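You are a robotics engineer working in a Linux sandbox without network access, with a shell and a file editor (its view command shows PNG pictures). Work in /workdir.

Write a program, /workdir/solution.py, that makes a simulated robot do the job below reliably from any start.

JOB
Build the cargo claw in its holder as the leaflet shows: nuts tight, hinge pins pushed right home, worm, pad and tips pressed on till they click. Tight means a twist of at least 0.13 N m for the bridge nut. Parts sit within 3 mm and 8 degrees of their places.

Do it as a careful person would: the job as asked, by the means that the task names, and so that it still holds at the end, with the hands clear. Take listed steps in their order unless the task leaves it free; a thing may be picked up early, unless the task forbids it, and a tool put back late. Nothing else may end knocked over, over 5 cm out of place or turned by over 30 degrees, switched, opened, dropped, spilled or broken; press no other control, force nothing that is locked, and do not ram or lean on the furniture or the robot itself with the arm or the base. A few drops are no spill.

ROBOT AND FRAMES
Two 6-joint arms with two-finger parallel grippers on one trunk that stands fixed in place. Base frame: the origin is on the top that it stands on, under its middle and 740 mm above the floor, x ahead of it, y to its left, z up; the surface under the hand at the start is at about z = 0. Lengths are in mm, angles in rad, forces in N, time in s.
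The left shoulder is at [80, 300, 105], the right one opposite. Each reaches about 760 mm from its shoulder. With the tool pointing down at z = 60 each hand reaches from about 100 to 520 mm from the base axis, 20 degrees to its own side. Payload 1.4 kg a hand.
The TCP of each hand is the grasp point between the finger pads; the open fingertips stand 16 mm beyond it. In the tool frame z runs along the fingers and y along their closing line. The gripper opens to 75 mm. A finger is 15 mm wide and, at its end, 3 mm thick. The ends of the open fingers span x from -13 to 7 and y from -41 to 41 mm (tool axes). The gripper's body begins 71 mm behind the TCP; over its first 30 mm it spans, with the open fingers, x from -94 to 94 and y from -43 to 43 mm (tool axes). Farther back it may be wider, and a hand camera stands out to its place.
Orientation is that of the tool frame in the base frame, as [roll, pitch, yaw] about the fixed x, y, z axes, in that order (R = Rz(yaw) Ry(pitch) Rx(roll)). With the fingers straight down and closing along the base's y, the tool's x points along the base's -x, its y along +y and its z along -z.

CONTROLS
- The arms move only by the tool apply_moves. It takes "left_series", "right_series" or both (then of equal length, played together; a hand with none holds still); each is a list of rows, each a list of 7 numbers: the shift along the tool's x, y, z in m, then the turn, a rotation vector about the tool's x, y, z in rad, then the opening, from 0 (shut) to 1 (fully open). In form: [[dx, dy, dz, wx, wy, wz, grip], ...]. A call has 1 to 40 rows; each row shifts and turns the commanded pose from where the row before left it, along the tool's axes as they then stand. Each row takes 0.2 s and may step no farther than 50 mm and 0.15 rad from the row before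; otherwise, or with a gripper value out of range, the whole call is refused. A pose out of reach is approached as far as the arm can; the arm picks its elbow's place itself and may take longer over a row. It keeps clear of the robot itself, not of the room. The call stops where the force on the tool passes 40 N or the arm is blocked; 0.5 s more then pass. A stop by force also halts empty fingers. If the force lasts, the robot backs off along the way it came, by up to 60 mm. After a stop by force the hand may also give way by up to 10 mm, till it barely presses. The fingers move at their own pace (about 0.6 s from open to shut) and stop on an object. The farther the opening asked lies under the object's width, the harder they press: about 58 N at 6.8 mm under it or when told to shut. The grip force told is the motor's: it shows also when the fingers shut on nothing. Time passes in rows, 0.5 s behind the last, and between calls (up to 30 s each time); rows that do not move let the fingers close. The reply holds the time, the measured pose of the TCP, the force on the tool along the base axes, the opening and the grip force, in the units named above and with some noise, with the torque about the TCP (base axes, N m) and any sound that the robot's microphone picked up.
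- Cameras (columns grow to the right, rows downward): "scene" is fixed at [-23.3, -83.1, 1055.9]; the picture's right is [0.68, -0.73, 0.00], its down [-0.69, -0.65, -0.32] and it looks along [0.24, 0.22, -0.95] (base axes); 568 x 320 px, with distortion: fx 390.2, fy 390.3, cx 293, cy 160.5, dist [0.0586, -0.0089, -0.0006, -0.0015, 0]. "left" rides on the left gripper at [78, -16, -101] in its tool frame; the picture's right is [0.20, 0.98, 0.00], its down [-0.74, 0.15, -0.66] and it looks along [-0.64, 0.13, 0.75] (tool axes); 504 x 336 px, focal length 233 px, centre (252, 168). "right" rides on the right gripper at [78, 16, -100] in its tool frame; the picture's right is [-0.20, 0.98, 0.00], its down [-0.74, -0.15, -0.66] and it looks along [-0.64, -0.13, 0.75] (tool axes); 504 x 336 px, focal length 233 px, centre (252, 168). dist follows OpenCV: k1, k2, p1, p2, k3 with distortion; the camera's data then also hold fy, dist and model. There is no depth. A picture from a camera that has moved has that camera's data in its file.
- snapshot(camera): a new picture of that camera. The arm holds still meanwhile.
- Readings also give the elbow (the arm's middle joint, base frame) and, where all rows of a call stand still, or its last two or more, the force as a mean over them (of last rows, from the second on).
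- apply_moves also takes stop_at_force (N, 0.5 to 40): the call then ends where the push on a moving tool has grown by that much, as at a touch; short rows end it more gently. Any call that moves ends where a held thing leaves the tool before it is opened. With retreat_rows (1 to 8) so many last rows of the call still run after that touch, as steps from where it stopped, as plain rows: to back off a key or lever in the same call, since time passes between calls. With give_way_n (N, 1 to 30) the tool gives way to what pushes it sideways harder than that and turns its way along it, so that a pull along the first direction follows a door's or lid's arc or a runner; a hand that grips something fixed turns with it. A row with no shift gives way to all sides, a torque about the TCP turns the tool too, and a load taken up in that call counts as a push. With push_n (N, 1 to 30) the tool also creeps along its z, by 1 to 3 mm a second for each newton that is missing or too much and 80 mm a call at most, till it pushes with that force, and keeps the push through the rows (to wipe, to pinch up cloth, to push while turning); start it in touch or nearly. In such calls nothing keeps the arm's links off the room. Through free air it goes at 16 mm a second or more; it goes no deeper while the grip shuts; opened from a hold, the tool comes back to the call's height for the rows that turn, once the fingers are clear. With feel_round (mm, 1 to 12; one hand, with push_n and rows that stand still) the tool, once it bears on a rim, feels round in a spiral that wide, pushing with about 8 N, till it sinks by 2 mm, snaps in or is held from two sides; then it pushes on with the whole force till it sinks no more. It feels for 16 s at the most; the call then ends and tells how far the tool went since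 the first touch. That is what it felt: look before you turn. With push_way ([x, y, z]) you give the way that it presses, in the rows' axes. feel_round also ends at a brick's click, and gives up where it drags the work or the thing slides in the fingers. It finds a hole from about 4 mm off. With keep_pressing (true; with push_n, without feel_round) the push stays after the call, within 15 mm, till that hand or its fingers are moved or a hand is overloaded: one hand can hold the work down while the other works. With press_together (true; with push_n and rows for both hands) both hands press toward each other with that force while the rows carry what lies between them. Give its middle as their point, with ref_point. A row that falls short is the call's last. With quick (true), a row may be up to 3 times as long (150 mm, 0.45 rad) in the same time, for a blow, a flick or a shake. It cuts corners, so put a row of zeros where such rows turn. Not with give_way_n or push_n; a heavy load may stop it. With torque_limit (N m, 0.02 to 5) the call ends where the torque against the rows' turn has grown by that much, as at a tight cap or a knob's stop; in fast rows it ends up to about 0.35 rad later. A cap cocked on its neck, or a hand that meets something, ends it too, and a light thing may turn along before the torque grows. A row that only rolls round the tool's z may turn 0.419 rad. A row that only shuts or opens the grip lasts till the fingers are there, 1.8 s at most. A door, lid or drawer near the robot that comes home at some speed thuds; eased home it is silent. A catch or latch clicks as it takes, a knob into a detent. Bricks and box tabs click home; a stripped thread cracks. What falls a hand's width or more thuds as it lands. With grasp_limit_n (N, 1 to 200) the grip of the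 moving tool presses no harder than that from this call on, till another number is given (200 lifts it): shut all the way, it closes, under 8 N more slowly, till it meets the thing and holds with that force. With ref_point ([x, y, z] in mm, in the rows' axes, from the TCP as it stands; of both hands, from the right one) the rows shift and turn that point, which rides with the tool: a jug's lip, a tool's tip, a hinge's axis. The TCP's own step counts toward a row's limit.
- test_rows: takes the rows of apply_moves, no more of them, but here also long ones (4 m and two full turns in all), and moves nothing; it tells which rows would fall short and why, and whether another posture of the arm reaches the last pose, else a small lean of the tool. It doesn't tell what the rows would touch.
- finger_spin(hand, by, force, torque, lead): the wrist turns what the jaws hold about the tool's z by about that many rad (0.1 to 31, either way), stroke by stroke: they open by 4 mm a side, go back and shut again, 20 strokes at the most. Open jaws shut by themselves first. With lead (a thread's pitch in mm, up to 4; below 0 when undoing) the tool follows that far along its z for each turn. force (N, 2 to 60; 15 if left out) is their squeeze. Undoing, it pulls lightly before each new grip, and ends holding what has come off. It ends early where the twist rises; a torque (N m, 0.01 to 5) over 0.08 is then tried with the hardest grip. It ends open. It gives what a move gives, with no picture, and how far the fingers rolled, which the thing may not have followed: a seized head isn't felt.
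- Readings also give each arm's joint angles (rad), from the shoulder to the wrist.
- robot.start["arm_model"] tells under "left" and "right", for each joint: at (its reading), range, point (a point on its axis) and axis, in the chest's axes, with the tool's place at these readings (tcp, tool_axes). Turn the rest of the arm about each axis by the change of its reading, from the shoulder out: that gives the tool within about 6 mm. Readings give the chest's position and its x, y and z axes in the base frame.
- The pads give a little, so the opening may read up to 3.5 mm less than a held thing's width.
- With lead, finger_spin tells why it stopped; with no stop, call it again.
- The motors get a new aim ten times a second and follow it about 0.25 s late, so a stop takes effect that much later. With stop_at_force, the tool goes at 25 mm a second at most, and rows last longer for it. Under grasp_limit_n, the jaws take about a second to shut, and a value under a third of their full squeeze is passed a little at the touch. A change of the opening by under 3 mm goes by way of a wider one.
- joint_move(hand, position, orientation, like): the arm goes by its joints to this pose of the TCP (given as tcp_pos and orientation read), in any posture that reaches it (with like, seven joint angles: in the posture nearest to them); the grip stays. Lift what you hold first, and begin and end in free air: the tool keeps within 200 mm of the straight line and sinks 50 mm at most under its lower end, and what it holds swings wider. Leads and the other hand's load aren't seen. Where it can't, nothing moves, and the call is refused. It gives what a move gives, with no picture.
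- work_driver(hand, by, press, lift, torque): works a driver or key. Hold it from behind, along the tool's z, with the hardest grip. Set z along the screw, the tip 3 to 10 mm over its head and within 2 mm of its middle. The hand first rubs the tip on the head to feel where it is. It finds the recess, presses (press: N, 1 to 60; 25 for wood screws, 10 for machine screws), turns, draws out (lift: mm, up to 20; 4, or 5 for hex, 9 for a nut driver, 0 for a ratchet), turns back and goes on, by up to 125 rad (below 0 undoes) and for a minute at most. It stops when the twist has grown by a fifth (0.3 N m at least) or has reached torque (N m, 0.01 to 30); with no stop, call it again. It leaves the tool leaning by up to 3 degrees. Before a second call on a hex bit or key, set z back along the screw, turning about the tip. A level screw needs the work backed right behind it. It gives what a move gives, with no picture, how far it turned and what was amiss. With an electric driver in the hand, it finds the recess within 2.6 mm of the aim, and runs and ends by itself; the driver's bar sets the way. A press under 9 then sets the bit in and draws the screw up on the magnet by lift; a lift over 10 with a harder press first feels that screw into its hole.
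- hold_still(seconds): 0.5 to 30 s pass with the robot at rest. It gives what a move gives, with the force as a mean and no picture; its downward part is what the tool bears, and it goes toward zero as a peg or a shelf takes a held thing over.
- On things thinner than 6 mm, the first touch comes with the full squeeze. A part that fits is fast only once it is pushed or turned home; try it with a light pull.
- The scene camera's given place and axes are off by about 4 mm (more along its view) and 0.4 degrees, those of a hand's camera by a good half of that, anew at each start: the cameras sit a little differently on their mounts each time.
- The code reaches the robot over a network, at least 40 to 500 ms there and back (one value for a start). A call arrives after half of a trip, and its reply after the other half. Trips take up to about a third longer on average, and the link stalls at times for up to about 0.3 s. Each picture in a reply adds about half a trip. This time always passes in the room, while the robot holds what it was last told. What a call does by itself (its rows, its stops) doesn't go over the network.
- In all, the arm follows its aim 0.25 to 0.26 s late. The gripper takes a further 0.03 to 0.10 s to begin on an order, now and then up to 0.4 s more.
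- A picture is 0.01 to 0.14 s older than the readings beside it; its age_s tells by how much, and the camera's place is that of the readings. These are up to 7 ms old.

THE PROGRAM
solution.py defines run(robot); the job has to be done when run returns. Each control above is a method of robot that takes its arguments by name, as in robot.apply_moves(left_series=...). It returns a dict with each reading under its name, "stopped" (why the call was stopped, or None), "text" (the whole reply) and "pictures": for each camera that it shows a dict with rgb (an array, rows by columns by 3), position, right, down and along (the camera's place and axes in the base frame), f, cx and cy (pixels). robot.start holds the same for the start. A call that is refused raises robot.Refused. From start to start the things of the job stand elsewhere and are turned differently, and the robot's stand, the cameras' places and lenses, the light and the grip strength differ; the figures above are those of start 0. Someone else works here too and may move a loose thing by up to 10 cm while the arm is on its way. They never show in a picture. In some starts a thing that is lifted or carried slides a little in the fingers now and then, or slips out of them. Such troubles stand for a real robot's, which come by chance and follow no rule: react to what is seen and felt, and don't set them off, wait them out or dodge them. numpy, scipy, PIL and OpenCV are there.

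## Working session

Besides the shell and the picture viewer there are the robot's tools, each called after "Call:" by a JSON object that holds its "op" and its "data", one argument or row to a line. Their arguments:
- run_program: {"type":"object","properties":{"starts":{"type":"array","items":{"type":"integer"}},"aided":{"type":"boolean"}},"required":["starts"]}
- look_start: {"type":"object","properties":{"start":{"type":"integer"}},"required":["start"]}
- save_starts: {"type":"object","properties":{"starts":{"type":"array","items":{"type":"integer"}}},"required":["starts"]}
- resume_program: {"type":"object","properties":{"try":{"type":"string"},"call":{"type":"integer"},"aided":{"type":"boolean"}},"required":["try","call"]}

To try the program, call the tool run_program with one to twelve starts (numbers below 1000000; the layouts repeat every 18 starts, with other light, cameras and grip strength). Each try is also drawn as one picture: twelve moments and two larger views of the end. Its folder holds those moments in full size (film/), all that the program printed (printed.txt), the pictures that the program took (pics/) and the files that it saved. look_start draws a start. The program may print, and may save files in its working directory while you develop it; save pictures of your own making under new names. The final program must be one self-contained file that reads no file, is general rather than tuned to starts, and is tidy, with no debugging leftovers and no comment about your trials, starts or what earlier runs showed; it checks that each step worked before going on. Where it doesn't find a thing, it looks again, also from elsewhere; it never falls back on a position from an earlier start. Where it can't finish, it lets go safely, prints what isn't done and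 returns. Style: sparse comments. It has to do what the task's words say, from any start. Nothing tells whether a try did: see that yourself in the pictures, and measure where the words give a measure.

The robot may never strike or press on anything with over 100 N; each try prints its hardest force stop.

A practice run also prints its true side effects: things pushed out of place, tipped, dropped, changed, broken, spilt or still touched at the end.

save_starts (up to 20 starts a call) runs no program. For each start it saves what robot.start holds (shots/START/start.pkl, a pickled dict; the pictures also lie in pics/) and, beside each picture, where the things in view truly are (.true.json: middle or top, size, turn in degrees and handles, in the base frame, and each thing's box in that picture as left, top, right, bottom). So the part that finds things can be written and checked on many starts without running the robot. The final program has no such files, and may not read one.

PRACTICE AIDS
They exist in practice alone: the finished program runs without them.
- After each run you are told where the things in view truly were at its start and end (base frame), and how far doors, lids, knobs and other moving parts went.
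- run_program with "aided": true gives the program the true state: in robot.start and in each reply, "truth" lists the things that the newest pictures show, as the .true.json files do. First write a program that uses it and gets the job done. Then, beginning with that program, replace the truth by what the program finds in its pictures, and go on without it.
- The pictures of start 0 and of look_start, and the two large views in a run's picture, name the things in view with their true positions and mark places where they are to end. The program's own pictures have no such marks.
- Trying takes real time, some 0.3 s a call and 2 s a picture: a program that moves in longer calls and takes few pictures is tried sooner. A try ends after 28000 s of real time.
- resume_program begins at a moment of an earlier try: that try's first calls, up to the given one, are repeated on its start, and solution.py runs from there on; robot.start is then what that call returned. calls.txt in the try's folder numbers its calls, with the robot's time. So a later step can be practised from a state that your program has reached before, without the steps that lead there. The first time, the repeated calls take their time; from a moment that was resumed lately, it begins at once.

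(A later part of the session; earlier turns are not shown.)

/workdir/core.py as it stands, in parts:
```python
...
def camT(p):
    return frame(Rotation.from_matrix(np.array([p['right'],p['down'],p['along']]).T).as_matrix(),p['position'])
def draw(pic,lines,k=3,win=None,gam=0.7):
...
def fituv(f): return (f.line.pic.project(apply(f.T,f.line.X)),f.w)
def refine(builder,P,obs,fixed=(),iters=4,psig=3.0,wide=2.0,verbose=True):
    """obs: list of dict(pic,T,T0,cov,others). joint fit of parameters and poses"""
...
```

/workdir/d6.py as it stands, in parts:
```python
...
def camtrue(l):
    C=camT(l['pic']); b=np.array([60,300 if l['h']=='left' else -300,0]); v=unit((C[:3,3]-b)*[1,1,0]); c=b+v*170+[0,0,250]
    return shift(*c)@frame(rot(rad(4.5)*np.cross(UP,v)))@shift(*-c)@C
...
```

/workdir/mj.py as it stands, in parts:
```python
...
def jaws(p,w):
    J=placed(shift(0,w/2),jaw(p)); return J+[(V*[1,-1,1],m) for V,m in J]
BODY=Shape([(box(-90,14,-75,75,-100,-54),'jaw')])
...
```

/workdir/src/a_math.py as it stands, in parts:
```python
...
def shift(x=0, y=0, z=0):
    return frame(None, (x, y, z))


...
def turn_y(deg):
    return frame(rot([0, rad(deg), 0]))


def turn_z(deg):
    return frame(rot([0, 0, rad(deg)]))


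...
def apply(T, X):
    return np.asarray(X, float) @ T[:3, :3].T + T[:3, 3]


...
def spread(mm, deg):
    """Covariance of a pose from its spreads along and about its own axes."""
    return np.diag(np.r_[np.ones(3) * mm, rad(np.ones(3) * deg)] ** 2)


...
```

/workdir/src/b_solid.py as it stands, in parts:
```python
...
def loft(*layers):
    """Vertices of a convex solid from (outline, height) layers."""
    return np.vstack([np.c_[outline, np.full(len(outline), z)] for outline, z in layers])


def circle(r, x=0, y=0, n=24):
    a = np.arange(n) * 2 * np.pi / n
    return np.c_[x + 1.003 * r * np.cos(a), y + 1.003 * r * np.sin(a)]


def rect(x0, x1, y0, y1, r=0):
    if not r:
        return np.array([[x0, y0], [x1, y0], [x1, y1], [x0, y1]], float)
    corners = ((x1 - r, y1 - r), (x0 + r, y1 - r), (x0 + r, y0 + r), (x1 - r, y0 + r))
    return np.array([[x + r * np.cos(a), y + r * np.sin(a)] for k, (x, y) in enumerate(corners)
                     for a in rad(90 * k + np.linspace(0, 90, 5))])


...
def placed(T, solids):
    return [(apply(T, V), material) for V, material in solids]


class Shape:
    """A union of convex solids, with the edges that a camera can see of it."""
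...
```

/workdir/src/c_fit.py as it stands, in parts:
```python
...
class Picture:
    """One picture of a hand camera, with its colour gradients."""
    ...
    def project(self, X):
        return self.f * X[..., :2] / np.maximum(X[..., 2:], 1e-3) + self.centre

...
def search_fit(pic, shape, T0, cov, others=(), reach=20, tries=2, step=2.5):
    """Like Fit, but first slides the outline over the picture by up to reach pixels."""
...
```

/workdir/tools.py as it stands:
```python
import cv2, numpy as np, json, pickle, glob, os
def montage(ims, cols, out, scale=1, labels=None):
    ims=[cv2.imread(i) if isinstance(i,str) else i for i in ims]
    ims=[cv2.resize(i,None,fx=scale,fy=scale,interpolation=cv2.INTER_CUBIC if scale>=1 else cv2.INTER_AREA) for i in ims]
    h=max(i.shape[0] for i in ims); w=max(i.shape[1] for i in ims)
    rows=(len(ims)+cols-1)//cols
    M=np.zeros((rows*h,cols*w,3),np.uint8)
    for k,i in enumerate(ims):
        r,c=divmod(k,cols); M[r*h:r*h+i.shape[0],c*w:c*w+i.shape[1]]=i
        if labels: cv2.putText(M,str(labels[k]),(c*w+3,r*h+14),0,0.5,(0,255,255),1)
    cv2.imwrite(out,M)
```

View /workdir/v/b.png

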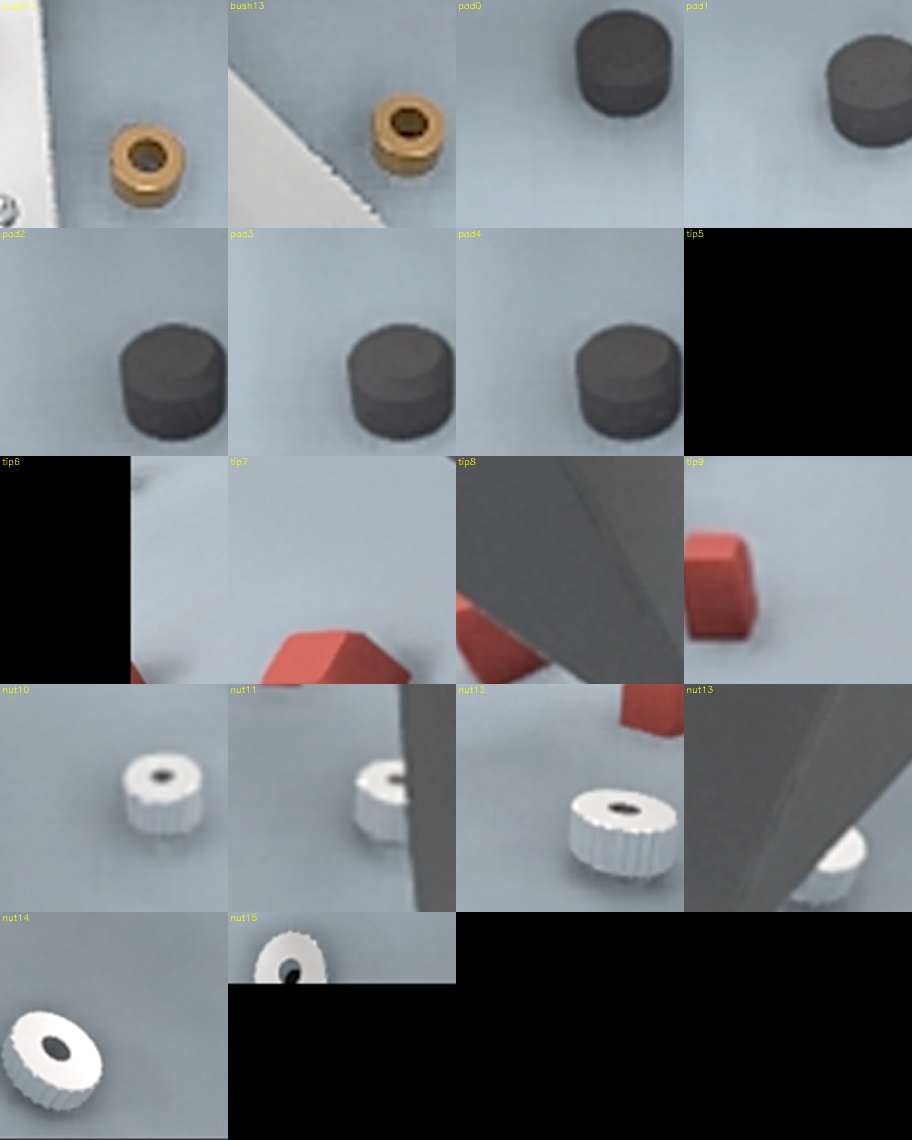

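View /workdir/v/a.png

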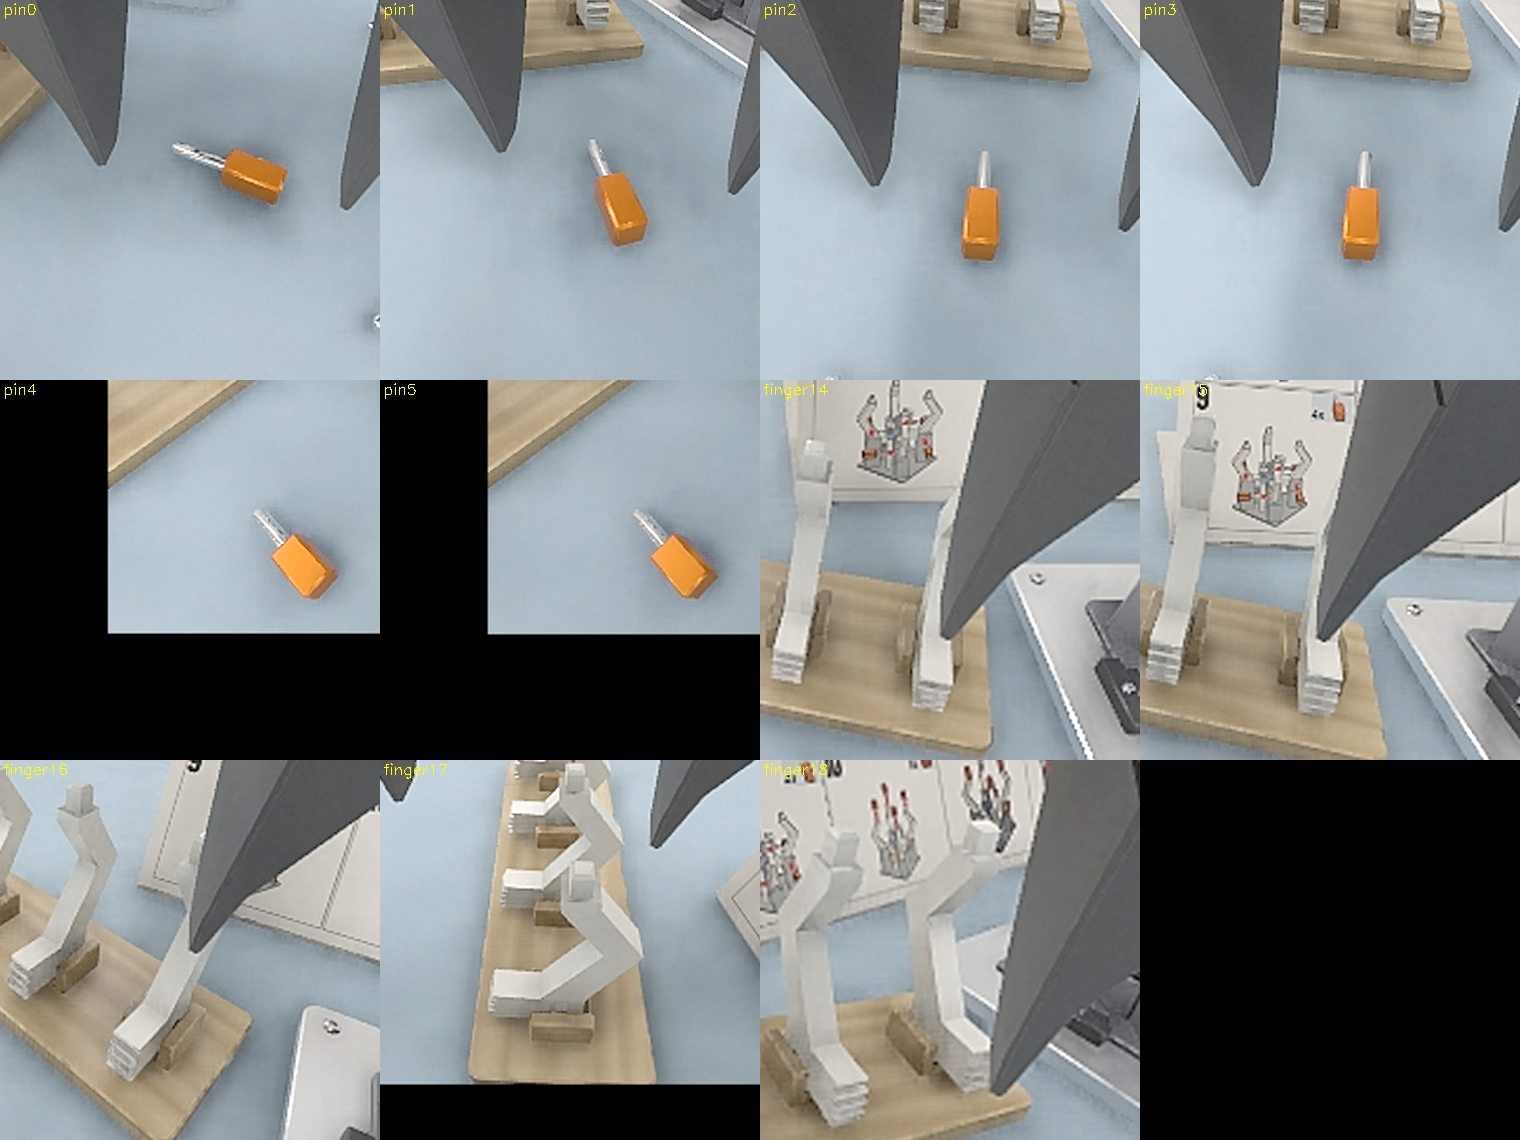

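```bash
cd /workdir && python - <<'EOF'
from core import *
import mj
PJ,JT=pickle.load(open('jaw.pkl','rb'))
R=[l for l in pickle.load(open('runs/007_start9/right.pkl','rb')) if l['tag']=='mutual']
ims=[]
for l in R:
    pic=Picture(l['pic']); T=inv(camT(l['pic']))@l['other']
    pts=np.array([[0,0,0],[78,-16,-101],[-44,0,-100],[-94,43,-71],[-94,-43,-71]])
    ims.append(draw(pic,[(pic.project(apply(T,pts)),(0,0,255))],1.5,gam=0.55)[::-1,::-1])
montage(ims,2,'v/a.png')
EOF
```

```text
(no output)
```

View /workdir/v/a.png

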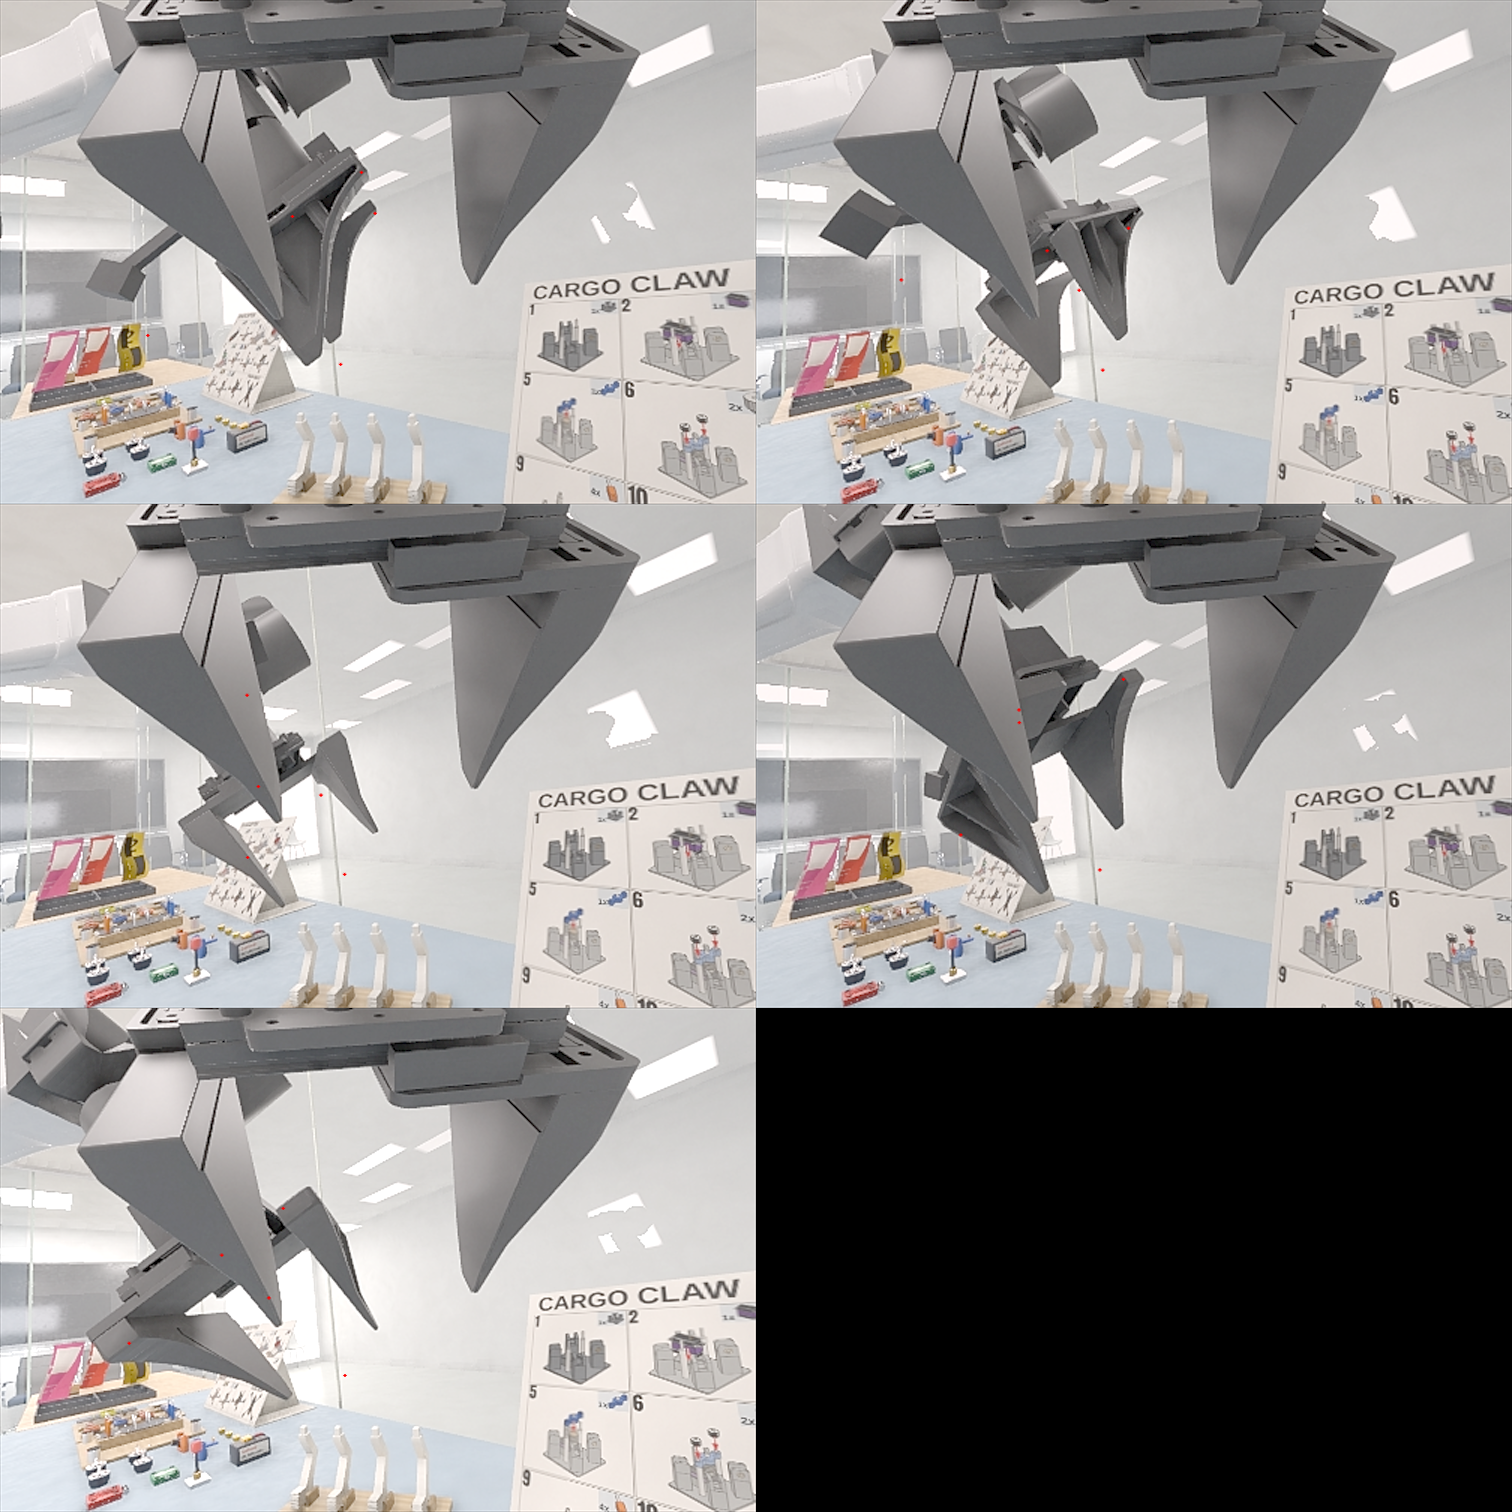

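```bash
cd /workdir && cat > mp.py <<'EOF'
from core import *
import mj
def G(p): return type('o',(),p)
def lathe(*rz,x=0,y=0): return loft(*[(circle(r,x,y),z) for r,z in rz])
def servo(p):
    g=G(p); b=lambda z0,z1,m:(box(-g.w,g.w,g.y0,g.y1,z0,z1),m)
    return [b(0,g.a,'black'),b(g.a,g.b,'purple'),b(g.b,g.h,'black'),(box(-g.fw,g.fw,g.y0-g.fl,g.y0,g.f0,g.f1),'black'),(box(-g.fw,g.fw,g.y1,g.y1+g.fl,g.f0,g.f1),'black'),(lathe((g.r,g.h),(g.r,g.t-1),(g.r-1,g.t)),'brass')]
def worm(p):
    g=G(p); return [(lathe((g.r0,0),(g.r,g.a),(g.r,g.b),(g.r1,g.h)),'cream'),(lathe((g.s,g.h),(g.s,g.t-1.5),(g.s-1,g.t)),'steel')]
def bush(p):
    g=G(p); return [(rod(g.r,0,g.h),'brass'),(rod(g.i,g.h-1,g.h+0.05),'hole')]
def bridge(p):
    g=G(p); S=[(rod(g.r,0,g.h),'blue'),(lathe((g.s,g.h),(g.s,g.t-1),(g.s-1,g.t)),'steel'),(box(-g.e,g.e,-g.w,g.w,g.z0,g.z1),'blue')]
    for s in (-1,1): S+=[(rod(g.er,0,g.eh,s*g.e),'blue'),(rod(g.i,g.eh-1,g.eh+0.05,s*g.e),'hole')]
    return S
def nut(p):
    g=G(p); return [(rod(g.r,g.a,g.h-0.1),'mirror'),(rod(g.r,g.h-0.1,g.h),'bright'),(rod(g.i,g.h-1,g.h+0.05),'hole')]
def pad(p):
    g=G(p); return [(lathe((g.r,0),(g.r,g.a),(g.r1,g.h)),'black')]
def tip(p):
    g=G(p); q=lambda w:rect(-w,w,-w,w); return [(loft((q(g.w),0),(q(g.w),g.a),(q(g.w1),g.h)),'red')]
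def pin(p):
    g=G(p); q=lambda w:rect(-w,w,-w,w)
    return placed(turn_y(90),[(loft((q(g.w-g.c),-g.l),(q(g.w),g.c-g.l),(q(g.w),0)),'orange'),(lathe((g.r,0),(g.r,47-g.l-g.n),(g.r1,47-g.l)),'steel')])
PP=dict(servo=dict(w=10,y0=-10.2,y1=30.4,a=8,b=25,h=39,fw=9.5,fl=7,f0=28,f1=30.5,r=3,t=44),worm=dict(r0=10.5,r=11.3,a=2,b=19,r1=10,h=22,s=3,t=32),bush=dict(r=8,h=10,i=3.6),
 bridge=dict(r=11.5,h=11,s=3,t=18,e=27,w=3.5,z0=0,z1=9,er=6.5,eh=11,i=2.9),nut=dict(r=8.5,a=4,h=14,i=2.5),pad=dict(r=11,a=12,r1=8.5,h=16),tip=dict(w=7.5,a=16,w1=5.5,h=20),pin=dict(w=6,c=1,l=24,r=2.3,n=3,r1=1))
FIX=dict(servo=('t','w','y0'),worm=('t',),bush=('h','r'),bridge=('e',),nut=('h','r'),pad=('h','r'),tip=('w','h'),pin=('w',))
if __name__=='__main__':
    from d6 import *
    PJ,JT=pickle.load(open('jaw.pkl','rb')); J75=Shape(mj.jaws(PJ,75)+mj.BODY.solids)
    pose=dict(servo=shift(158,52,0)@turn_z(-138-90)@shift(0,-10.1),worm=shift(206,-102),bush=shift(269,33),bridge=shift(124,-173)@turn_z(113),nut=shift(323,-150),pad=shift(247,-314),tip=shift(324,-55)@turn_z(103),pin=shift(229,324,6)@turn_z(-14))
    ims=[]; out={}
    for n in PP:
        b=globals()[n]; sh=Shape(b(PP[n])); obs=[]
        for l in [l for h in L6 for l in L6[h] if l['tag']==n]:
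            pic=Picture(l['pic']); C=camtrue(l); oth=[(J75,inv(camT(l['pic']))@l['T'])]; best=None
            for W in [pose[n]]+([pose[n]@shift(0,10.1)@turn_z(180)@shift(0,-10.1)] if n=='servo' else [shift(284,-24)@turn_z(68)] if n=='tip' else [shift(265,-74)] if n=='nut' else []):
                T0=inv(C)@W; cov=spread([8,8,3],[1.5,1.5,3 if n in('servo','bridge','tip','pin') else 0.01]); f=search_fit(pic,sh,T0,cov,oth,reach=35,step=1.5)
                if best is None or f.score*min(1,f.count/60)>best[0].score*min(1,best[0].count/60): best=(f,T0)
            f,T0=best; print(round(f.score,2),f.count,end=' | ')
            if f.score>0.3 and f.count>25: obs.append(dict(pic=pic,T=f.T,T0=T0,cov=cov,others=oth))
        print(n); out[n]=refine(b,PP[n],obs,FIX[n],iters=6,psig=1.0)
        for o in obs[:1]+obs[-2:]:
            P=apply(o['T'],Shape(b(out[n])).V.mean(0)); uv=o['pic'].project(P); w=(90 if n in('servo','bridge','pin') else 45)*233/P[2]
            ims.append(draw(o['pic'],[fituv(o['fit'])],250/w,(uv[0]-w/2,uv[1]-w/2,w,w))[::-1,::-1])
    pickle.dump(out,open('parts.pkl','wb')); montage(ims,6,'v/a.png')
EOF
python mp.py
```

```text
0.7 338 | 0.71 411 | 0.64 514 | 0.71 391 | 0.69 487 | 0.74 341 | servo
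score 0.774 y1=30.38, a=9.14, b=26.49, h=36.96, fw=9.23, fl=7.46, f0=27.21?, f1=28.74, r=2.69
0.71 144 | 0.65 154 | 0.64 125 | 0.63 134 | 0.63 134 | worm
score 0.686 r0=9.78?, r=11.73, a=2.60?, b=17.80?, r1=10.23, h=21.06?, s=3.36
0.85 70 | 0.85 67 | bush
score 0.839 i=3.84
0.7 322 | 0.74 297 | 0.74 298 | 0.74 296 | bridge
score 0.822 r=11.66, h=11.67?, s=3.54, t=17.92?, w=3.50, z0=-0.23?, z1=11.05?, er=6.41, eh=11.34, i=2.30
0.85 115 | 0.86 115 | 0.85 136 | 0.85 106 | 0.86 154 | 0.84 121 | nut
score 0.849 a=4.47, i=2.46
0.73 114 | 0.76 120 | 0.78 114 | 0.79 114 | 0.8 113 | pad
score 0.767 a=12.35, r1=8.13
0.0 0 | 0.0 0 | 0.67 88 | 0.72 63 | 0.0 0 | tip
score 0.725 a=15.10?, w1=5.74
0.79 151 | 0.73 160 | 0.77 154 | 0.77 155 | 0.22 118 | 0.2 119 | pin
score 0.813 c=0.26, l=24.56?, r=1.30, n=2.99?, r1=1.50?
```

View /workdir/v/a.png

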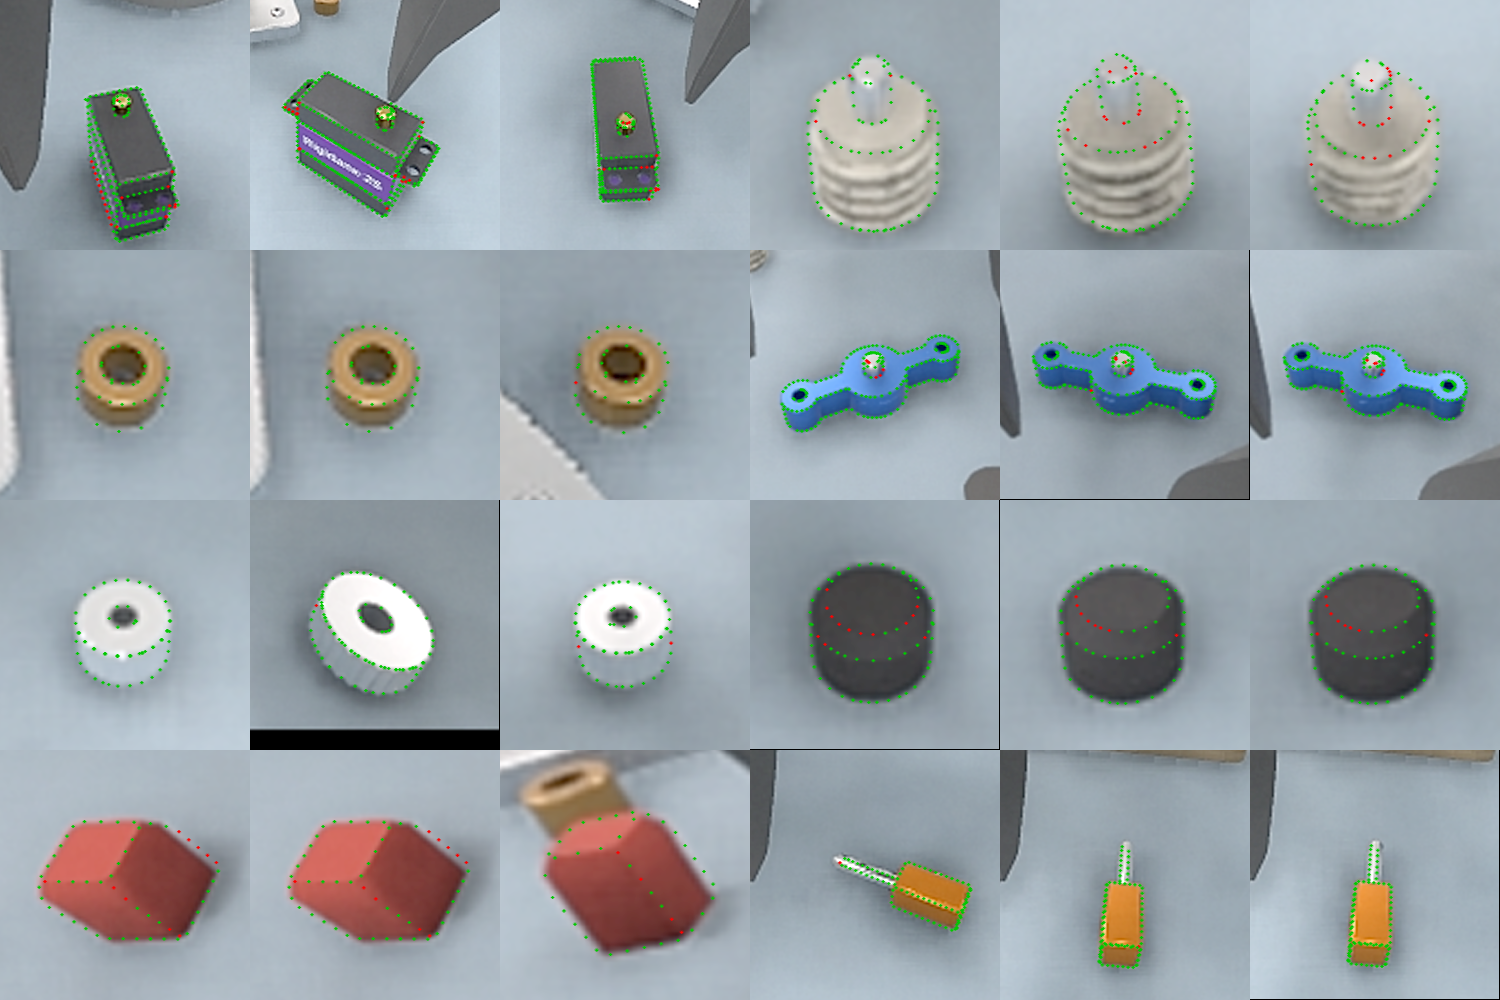

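```bash
cd /workdir && python - <<'EOF'
import pickle,glob,numpy as np
np.set_printoptions(linewidth=200,suppress=True)
for f in sorted(glob.glob('runs/007_start[59]/*_steps.pkl')):
    R=pickle.load(open(f,'rb'))
    if not R: continue
    print(f)
    print('cmd',[int(round(r[1]*1000)) for r in R[:14]])
    for j in range(6):
        print(j+1,[int(round(r[2][j]*1000)) for r in R if r[0]==j])
    print(np.array([r[3] for r in R[14:42:2]]).T)
D=pickle.load(open('cal3.pkl','rb'))
for s in (2,5,9,12,13,15):
  for h in ('left','right'):
    O=[o for o in D if o['s']==s and o['h']==h]; dq=np.diff([o['qc'] for o in O],axis=0); e=np.array([o['e'] for o in O[1:]])*1000
    print(s,h,[(int(np.median(e[dq[:,j]>0.08,j])),int(np.median(e[dq[:,j]<-0.08,j]))) for j in range(6)])
EOF
```

```text
runs/007_start5/right_steps.pkl
cmd [12, 24, 36, 48, 36, 24, 12, 0, -12, -24, -36, -24, -12, 0]
1 [10, 18, 33, 45, 41, 33, 19, 7, -7, -18, -30, -25, -19, -7]
2 [-13, -2, 11, 27, 25, 26, 26, 26, 7, 0, -19, -21, -19, -17]
3 [13, 15, 15, 38, 39, 38, 37, 26, 14, -5, -12, -12, -10, -10]
4 [1, 10, 18, 35, 40, 38, 25, 17, 5, -5, -23, -24, -25, -20]
5 [11, 13, 25, 32, 34, 33, 30, 16, 7, -8, -20, -20, -18, -11]
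6 [1, 10, 22, 31, 33, 32, 24, 13, 0, -11, -23, -25, -23, -14]
[[-0.3 -0.3 -1.3  0.7 -0.1  0.5  0.2  0.2 -0.2  0.1 -0.6 -2.  -0.4  1.3]
 [-1.7 -1.2 -0.9  0.3  0.   0.6 -0.7 -1.  -0.3 -0.8 -1.  -1.3 -0.9  0.6]
 [-1.1 -1.2 -1.1 -1.  -0.6 -0.5  0.2 -0.3  0.5 -0.6 -1.9 -2.1 -0.8  0.5]]
runs/007_start9/left_steps.pkl
cmd [12, 24, 36, 48, 36, 24, 12, 0, -12, -24, -36, -24, -12, 0]
1 [6, 17, 31, 42, 39, 33, 18, 6, -7, -16, -27, -23, -15, -2]
2 [24, 24, 23, 28, 28, 28, 28, 28, 18, -4, -6, -11, -9, -9]
3 [-2, 15, 32, 37, 38, 37, 36, 28, 19, -5, -19, -20, -18, -9]
4 [2, 9, 19, 27, 27, 27, 26, 18, 8, -2, -21, -30, -27, -18]
5 [-3, 5, 24, 32, 32, 29, 23, 11, -1, -13, -25, -25, -22, -16]
6 [0, 6, 21, 36, 39, 39, 27, 16, 2, -8, -21, -24, -22, -18]
[[ 0.   0.7 -1.3  1.1  1.3  0.3  1.2  0.   1.2  0.   0.6  0.2 -1.1  0.9]
 [-0.1  0.7  0.9 -1.2 -1.6 -1.6 -1.2 -0.1  0.  -0.5  1.1  0.9  1.7  0.5]
 [-0.4  0.1  0.   0.4  0.8  0.5  0.6  0.5  0.3  0.2 -0.6 -0.9 -1.   0.8]]
2 left [(5, -5), (25, -23), (6, -26), (22, -15), (15, -10), (24, -22)]
2 right [(11, -5), (12, -11), (16, -20), (14, -16), (14, -15), (22, -18)]
5 left [(4, -4), (16, -16), (13, -15), (16, -15), (13, -16), (16, -17)]
5 right [(6, -1), (18, -20), (16, -20), (15, -14), (18, -15), (18, -14)]
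9 left [(5, -3), (21, -21), (18, -23), (18, -26), (15, -15), (33, -34)]
9 right [(7, -5), (13, -18), (16, -18), (22, -19), (20, -17), (30, -34)]
12 left [(5, -6), (23, -18), (16, -21), (13, -19), (17, -14), (32, -37)]
12 right [(7, -6), (18, -15), (14, -26), (16, -24), (15, -16), (28, -31)]
13 left [(5, -1), (16, -16), (13, -16), (12, -18), (7, -14), (16, -14)]
13 right [(6, -7), (13, -24), (17, -19), (17, -13), (13, -17), (15, -18)]
15 left [(6, -9), (21, -19), (11, -26), (17, -6), (11, -13), (12, -11)]
15 right [(10, -2), (20, -13), (10, -26), (18, -14), (12, -9), (16, -4)]
```

```bash
cd /workdir && python - <<'EOF'
from core import *
D=pickle.load(open('cal3.pkl','rb'))
X=[];Y=[];Gt=[]
for o in D:
    l=o['l']; T,J=o['K'].jac(o['q_end']); J[:3]/=1000
    Y.append(J.T@np.r_[l['F'],l['M']]); X.append(o['qc']-o['q_end']); Gt.append(o['tau'])
X=np.array(X);Y=np.array(Y);Gt=np.array(Gt)
for j in range(6):
    A=np.c_[X[:,j],np.ones(len(X)),Gt[:,j]]; c=np.linalg.lstsq(A,Y[:,j],rcond=None)[0]; print(j+1,c,'tau sd',Y[:,j].std().round(3),'resid',(Y[:,j]-A@c).std().round(3),'grav',Gt[:,j].mean().round(2))
print(np.array([o['l']['F'] for o in D]).std(0))
EOF
```

```text
1 [-3.6  0.   0. ] tau sd 0.242 resid 0.24 grav 0.0
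2 [ 6.51 -0.19  0.04] tau sd 0.29 resid 0.236 grav 7.46
3 [-24.95   0.47  -0.08] tau sd 0.581 resid 0.294 grav 5.85
4 [ 9.3   0.11 -0.05] tau sd 0.413 resid 0.342 grav 0.7
5 [ 0.09 -0.    0.01] tau sd 0.105 resid 0.105 grav -0.02
6 [-0.44  0.    8.45] tau sd 0.069 resid 0.066 grav 0.0
[1.17 1.34 1.02]
```

```bash
cd /workdir && cat > truth.py <<'EOF'
import json,pickle,numpy as np
HY=pickle.load(open('/workdir/holders.pkl','rb'))
def truth(s):
    T={}
    for c in ('left','right','scene'):
        for t in json.load(open(f'/workdir/shots/{s}/pics/000_{c}.true.json'))['things']: T[(t['name'],tuple(t['centre']))]=t
    return [T[k] for k in sorted(T)]
SH={'bearing bridge':'bridge','bridge nut':'nut','bronze bush':'bush','claw servo':'servo','hinge pin':'pin','palm pad':'pad','rubber tip':'tip','toothed finger':'finger','worm gear':'worm'}
EOF
python - <<'EOF'
from truth import *
import cv2
ims=[]
from tools import montage
col=dict(bridge=(200,80,0),nut=(120,120,120),bush=(0,160,200),servo=(160,0,120),pin=(0,120,255),pad=(0,0,0),tip=(0,0,255),finger=(0,160,0),worm=(200,200,0))
for s in range(18):
    im=np.full((180,400,3),255,np.uint8); P=lambda x,y:(int(200-y/4),int(170-x/4))
    hy=HY[s][1]; cv2.rectangle(im,P(250,hy-80),P(410,hy+80),(0,0,0),1)
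    for y in (-300,300): cv2.circle(im,P(60,y),10,(0,0,0),1); cv2.circle(im,P(60,y),112,(200,200,200),1)
    cv2.circle(im,P(0,0),8,(0,0,0),1)
    for t in truth(s):
        if t['name'] in SH: cv2.circle(im,P(*t['centre'][:2]),3,col[SH[t['name']]],-1)
    cv2.rectangle(im,(0,0),(399,179),(0,0,0),1); ims.append(im)
montage(ims,3,'v/a.png',1.25,None)
EOF
```

```text
(no output)
```

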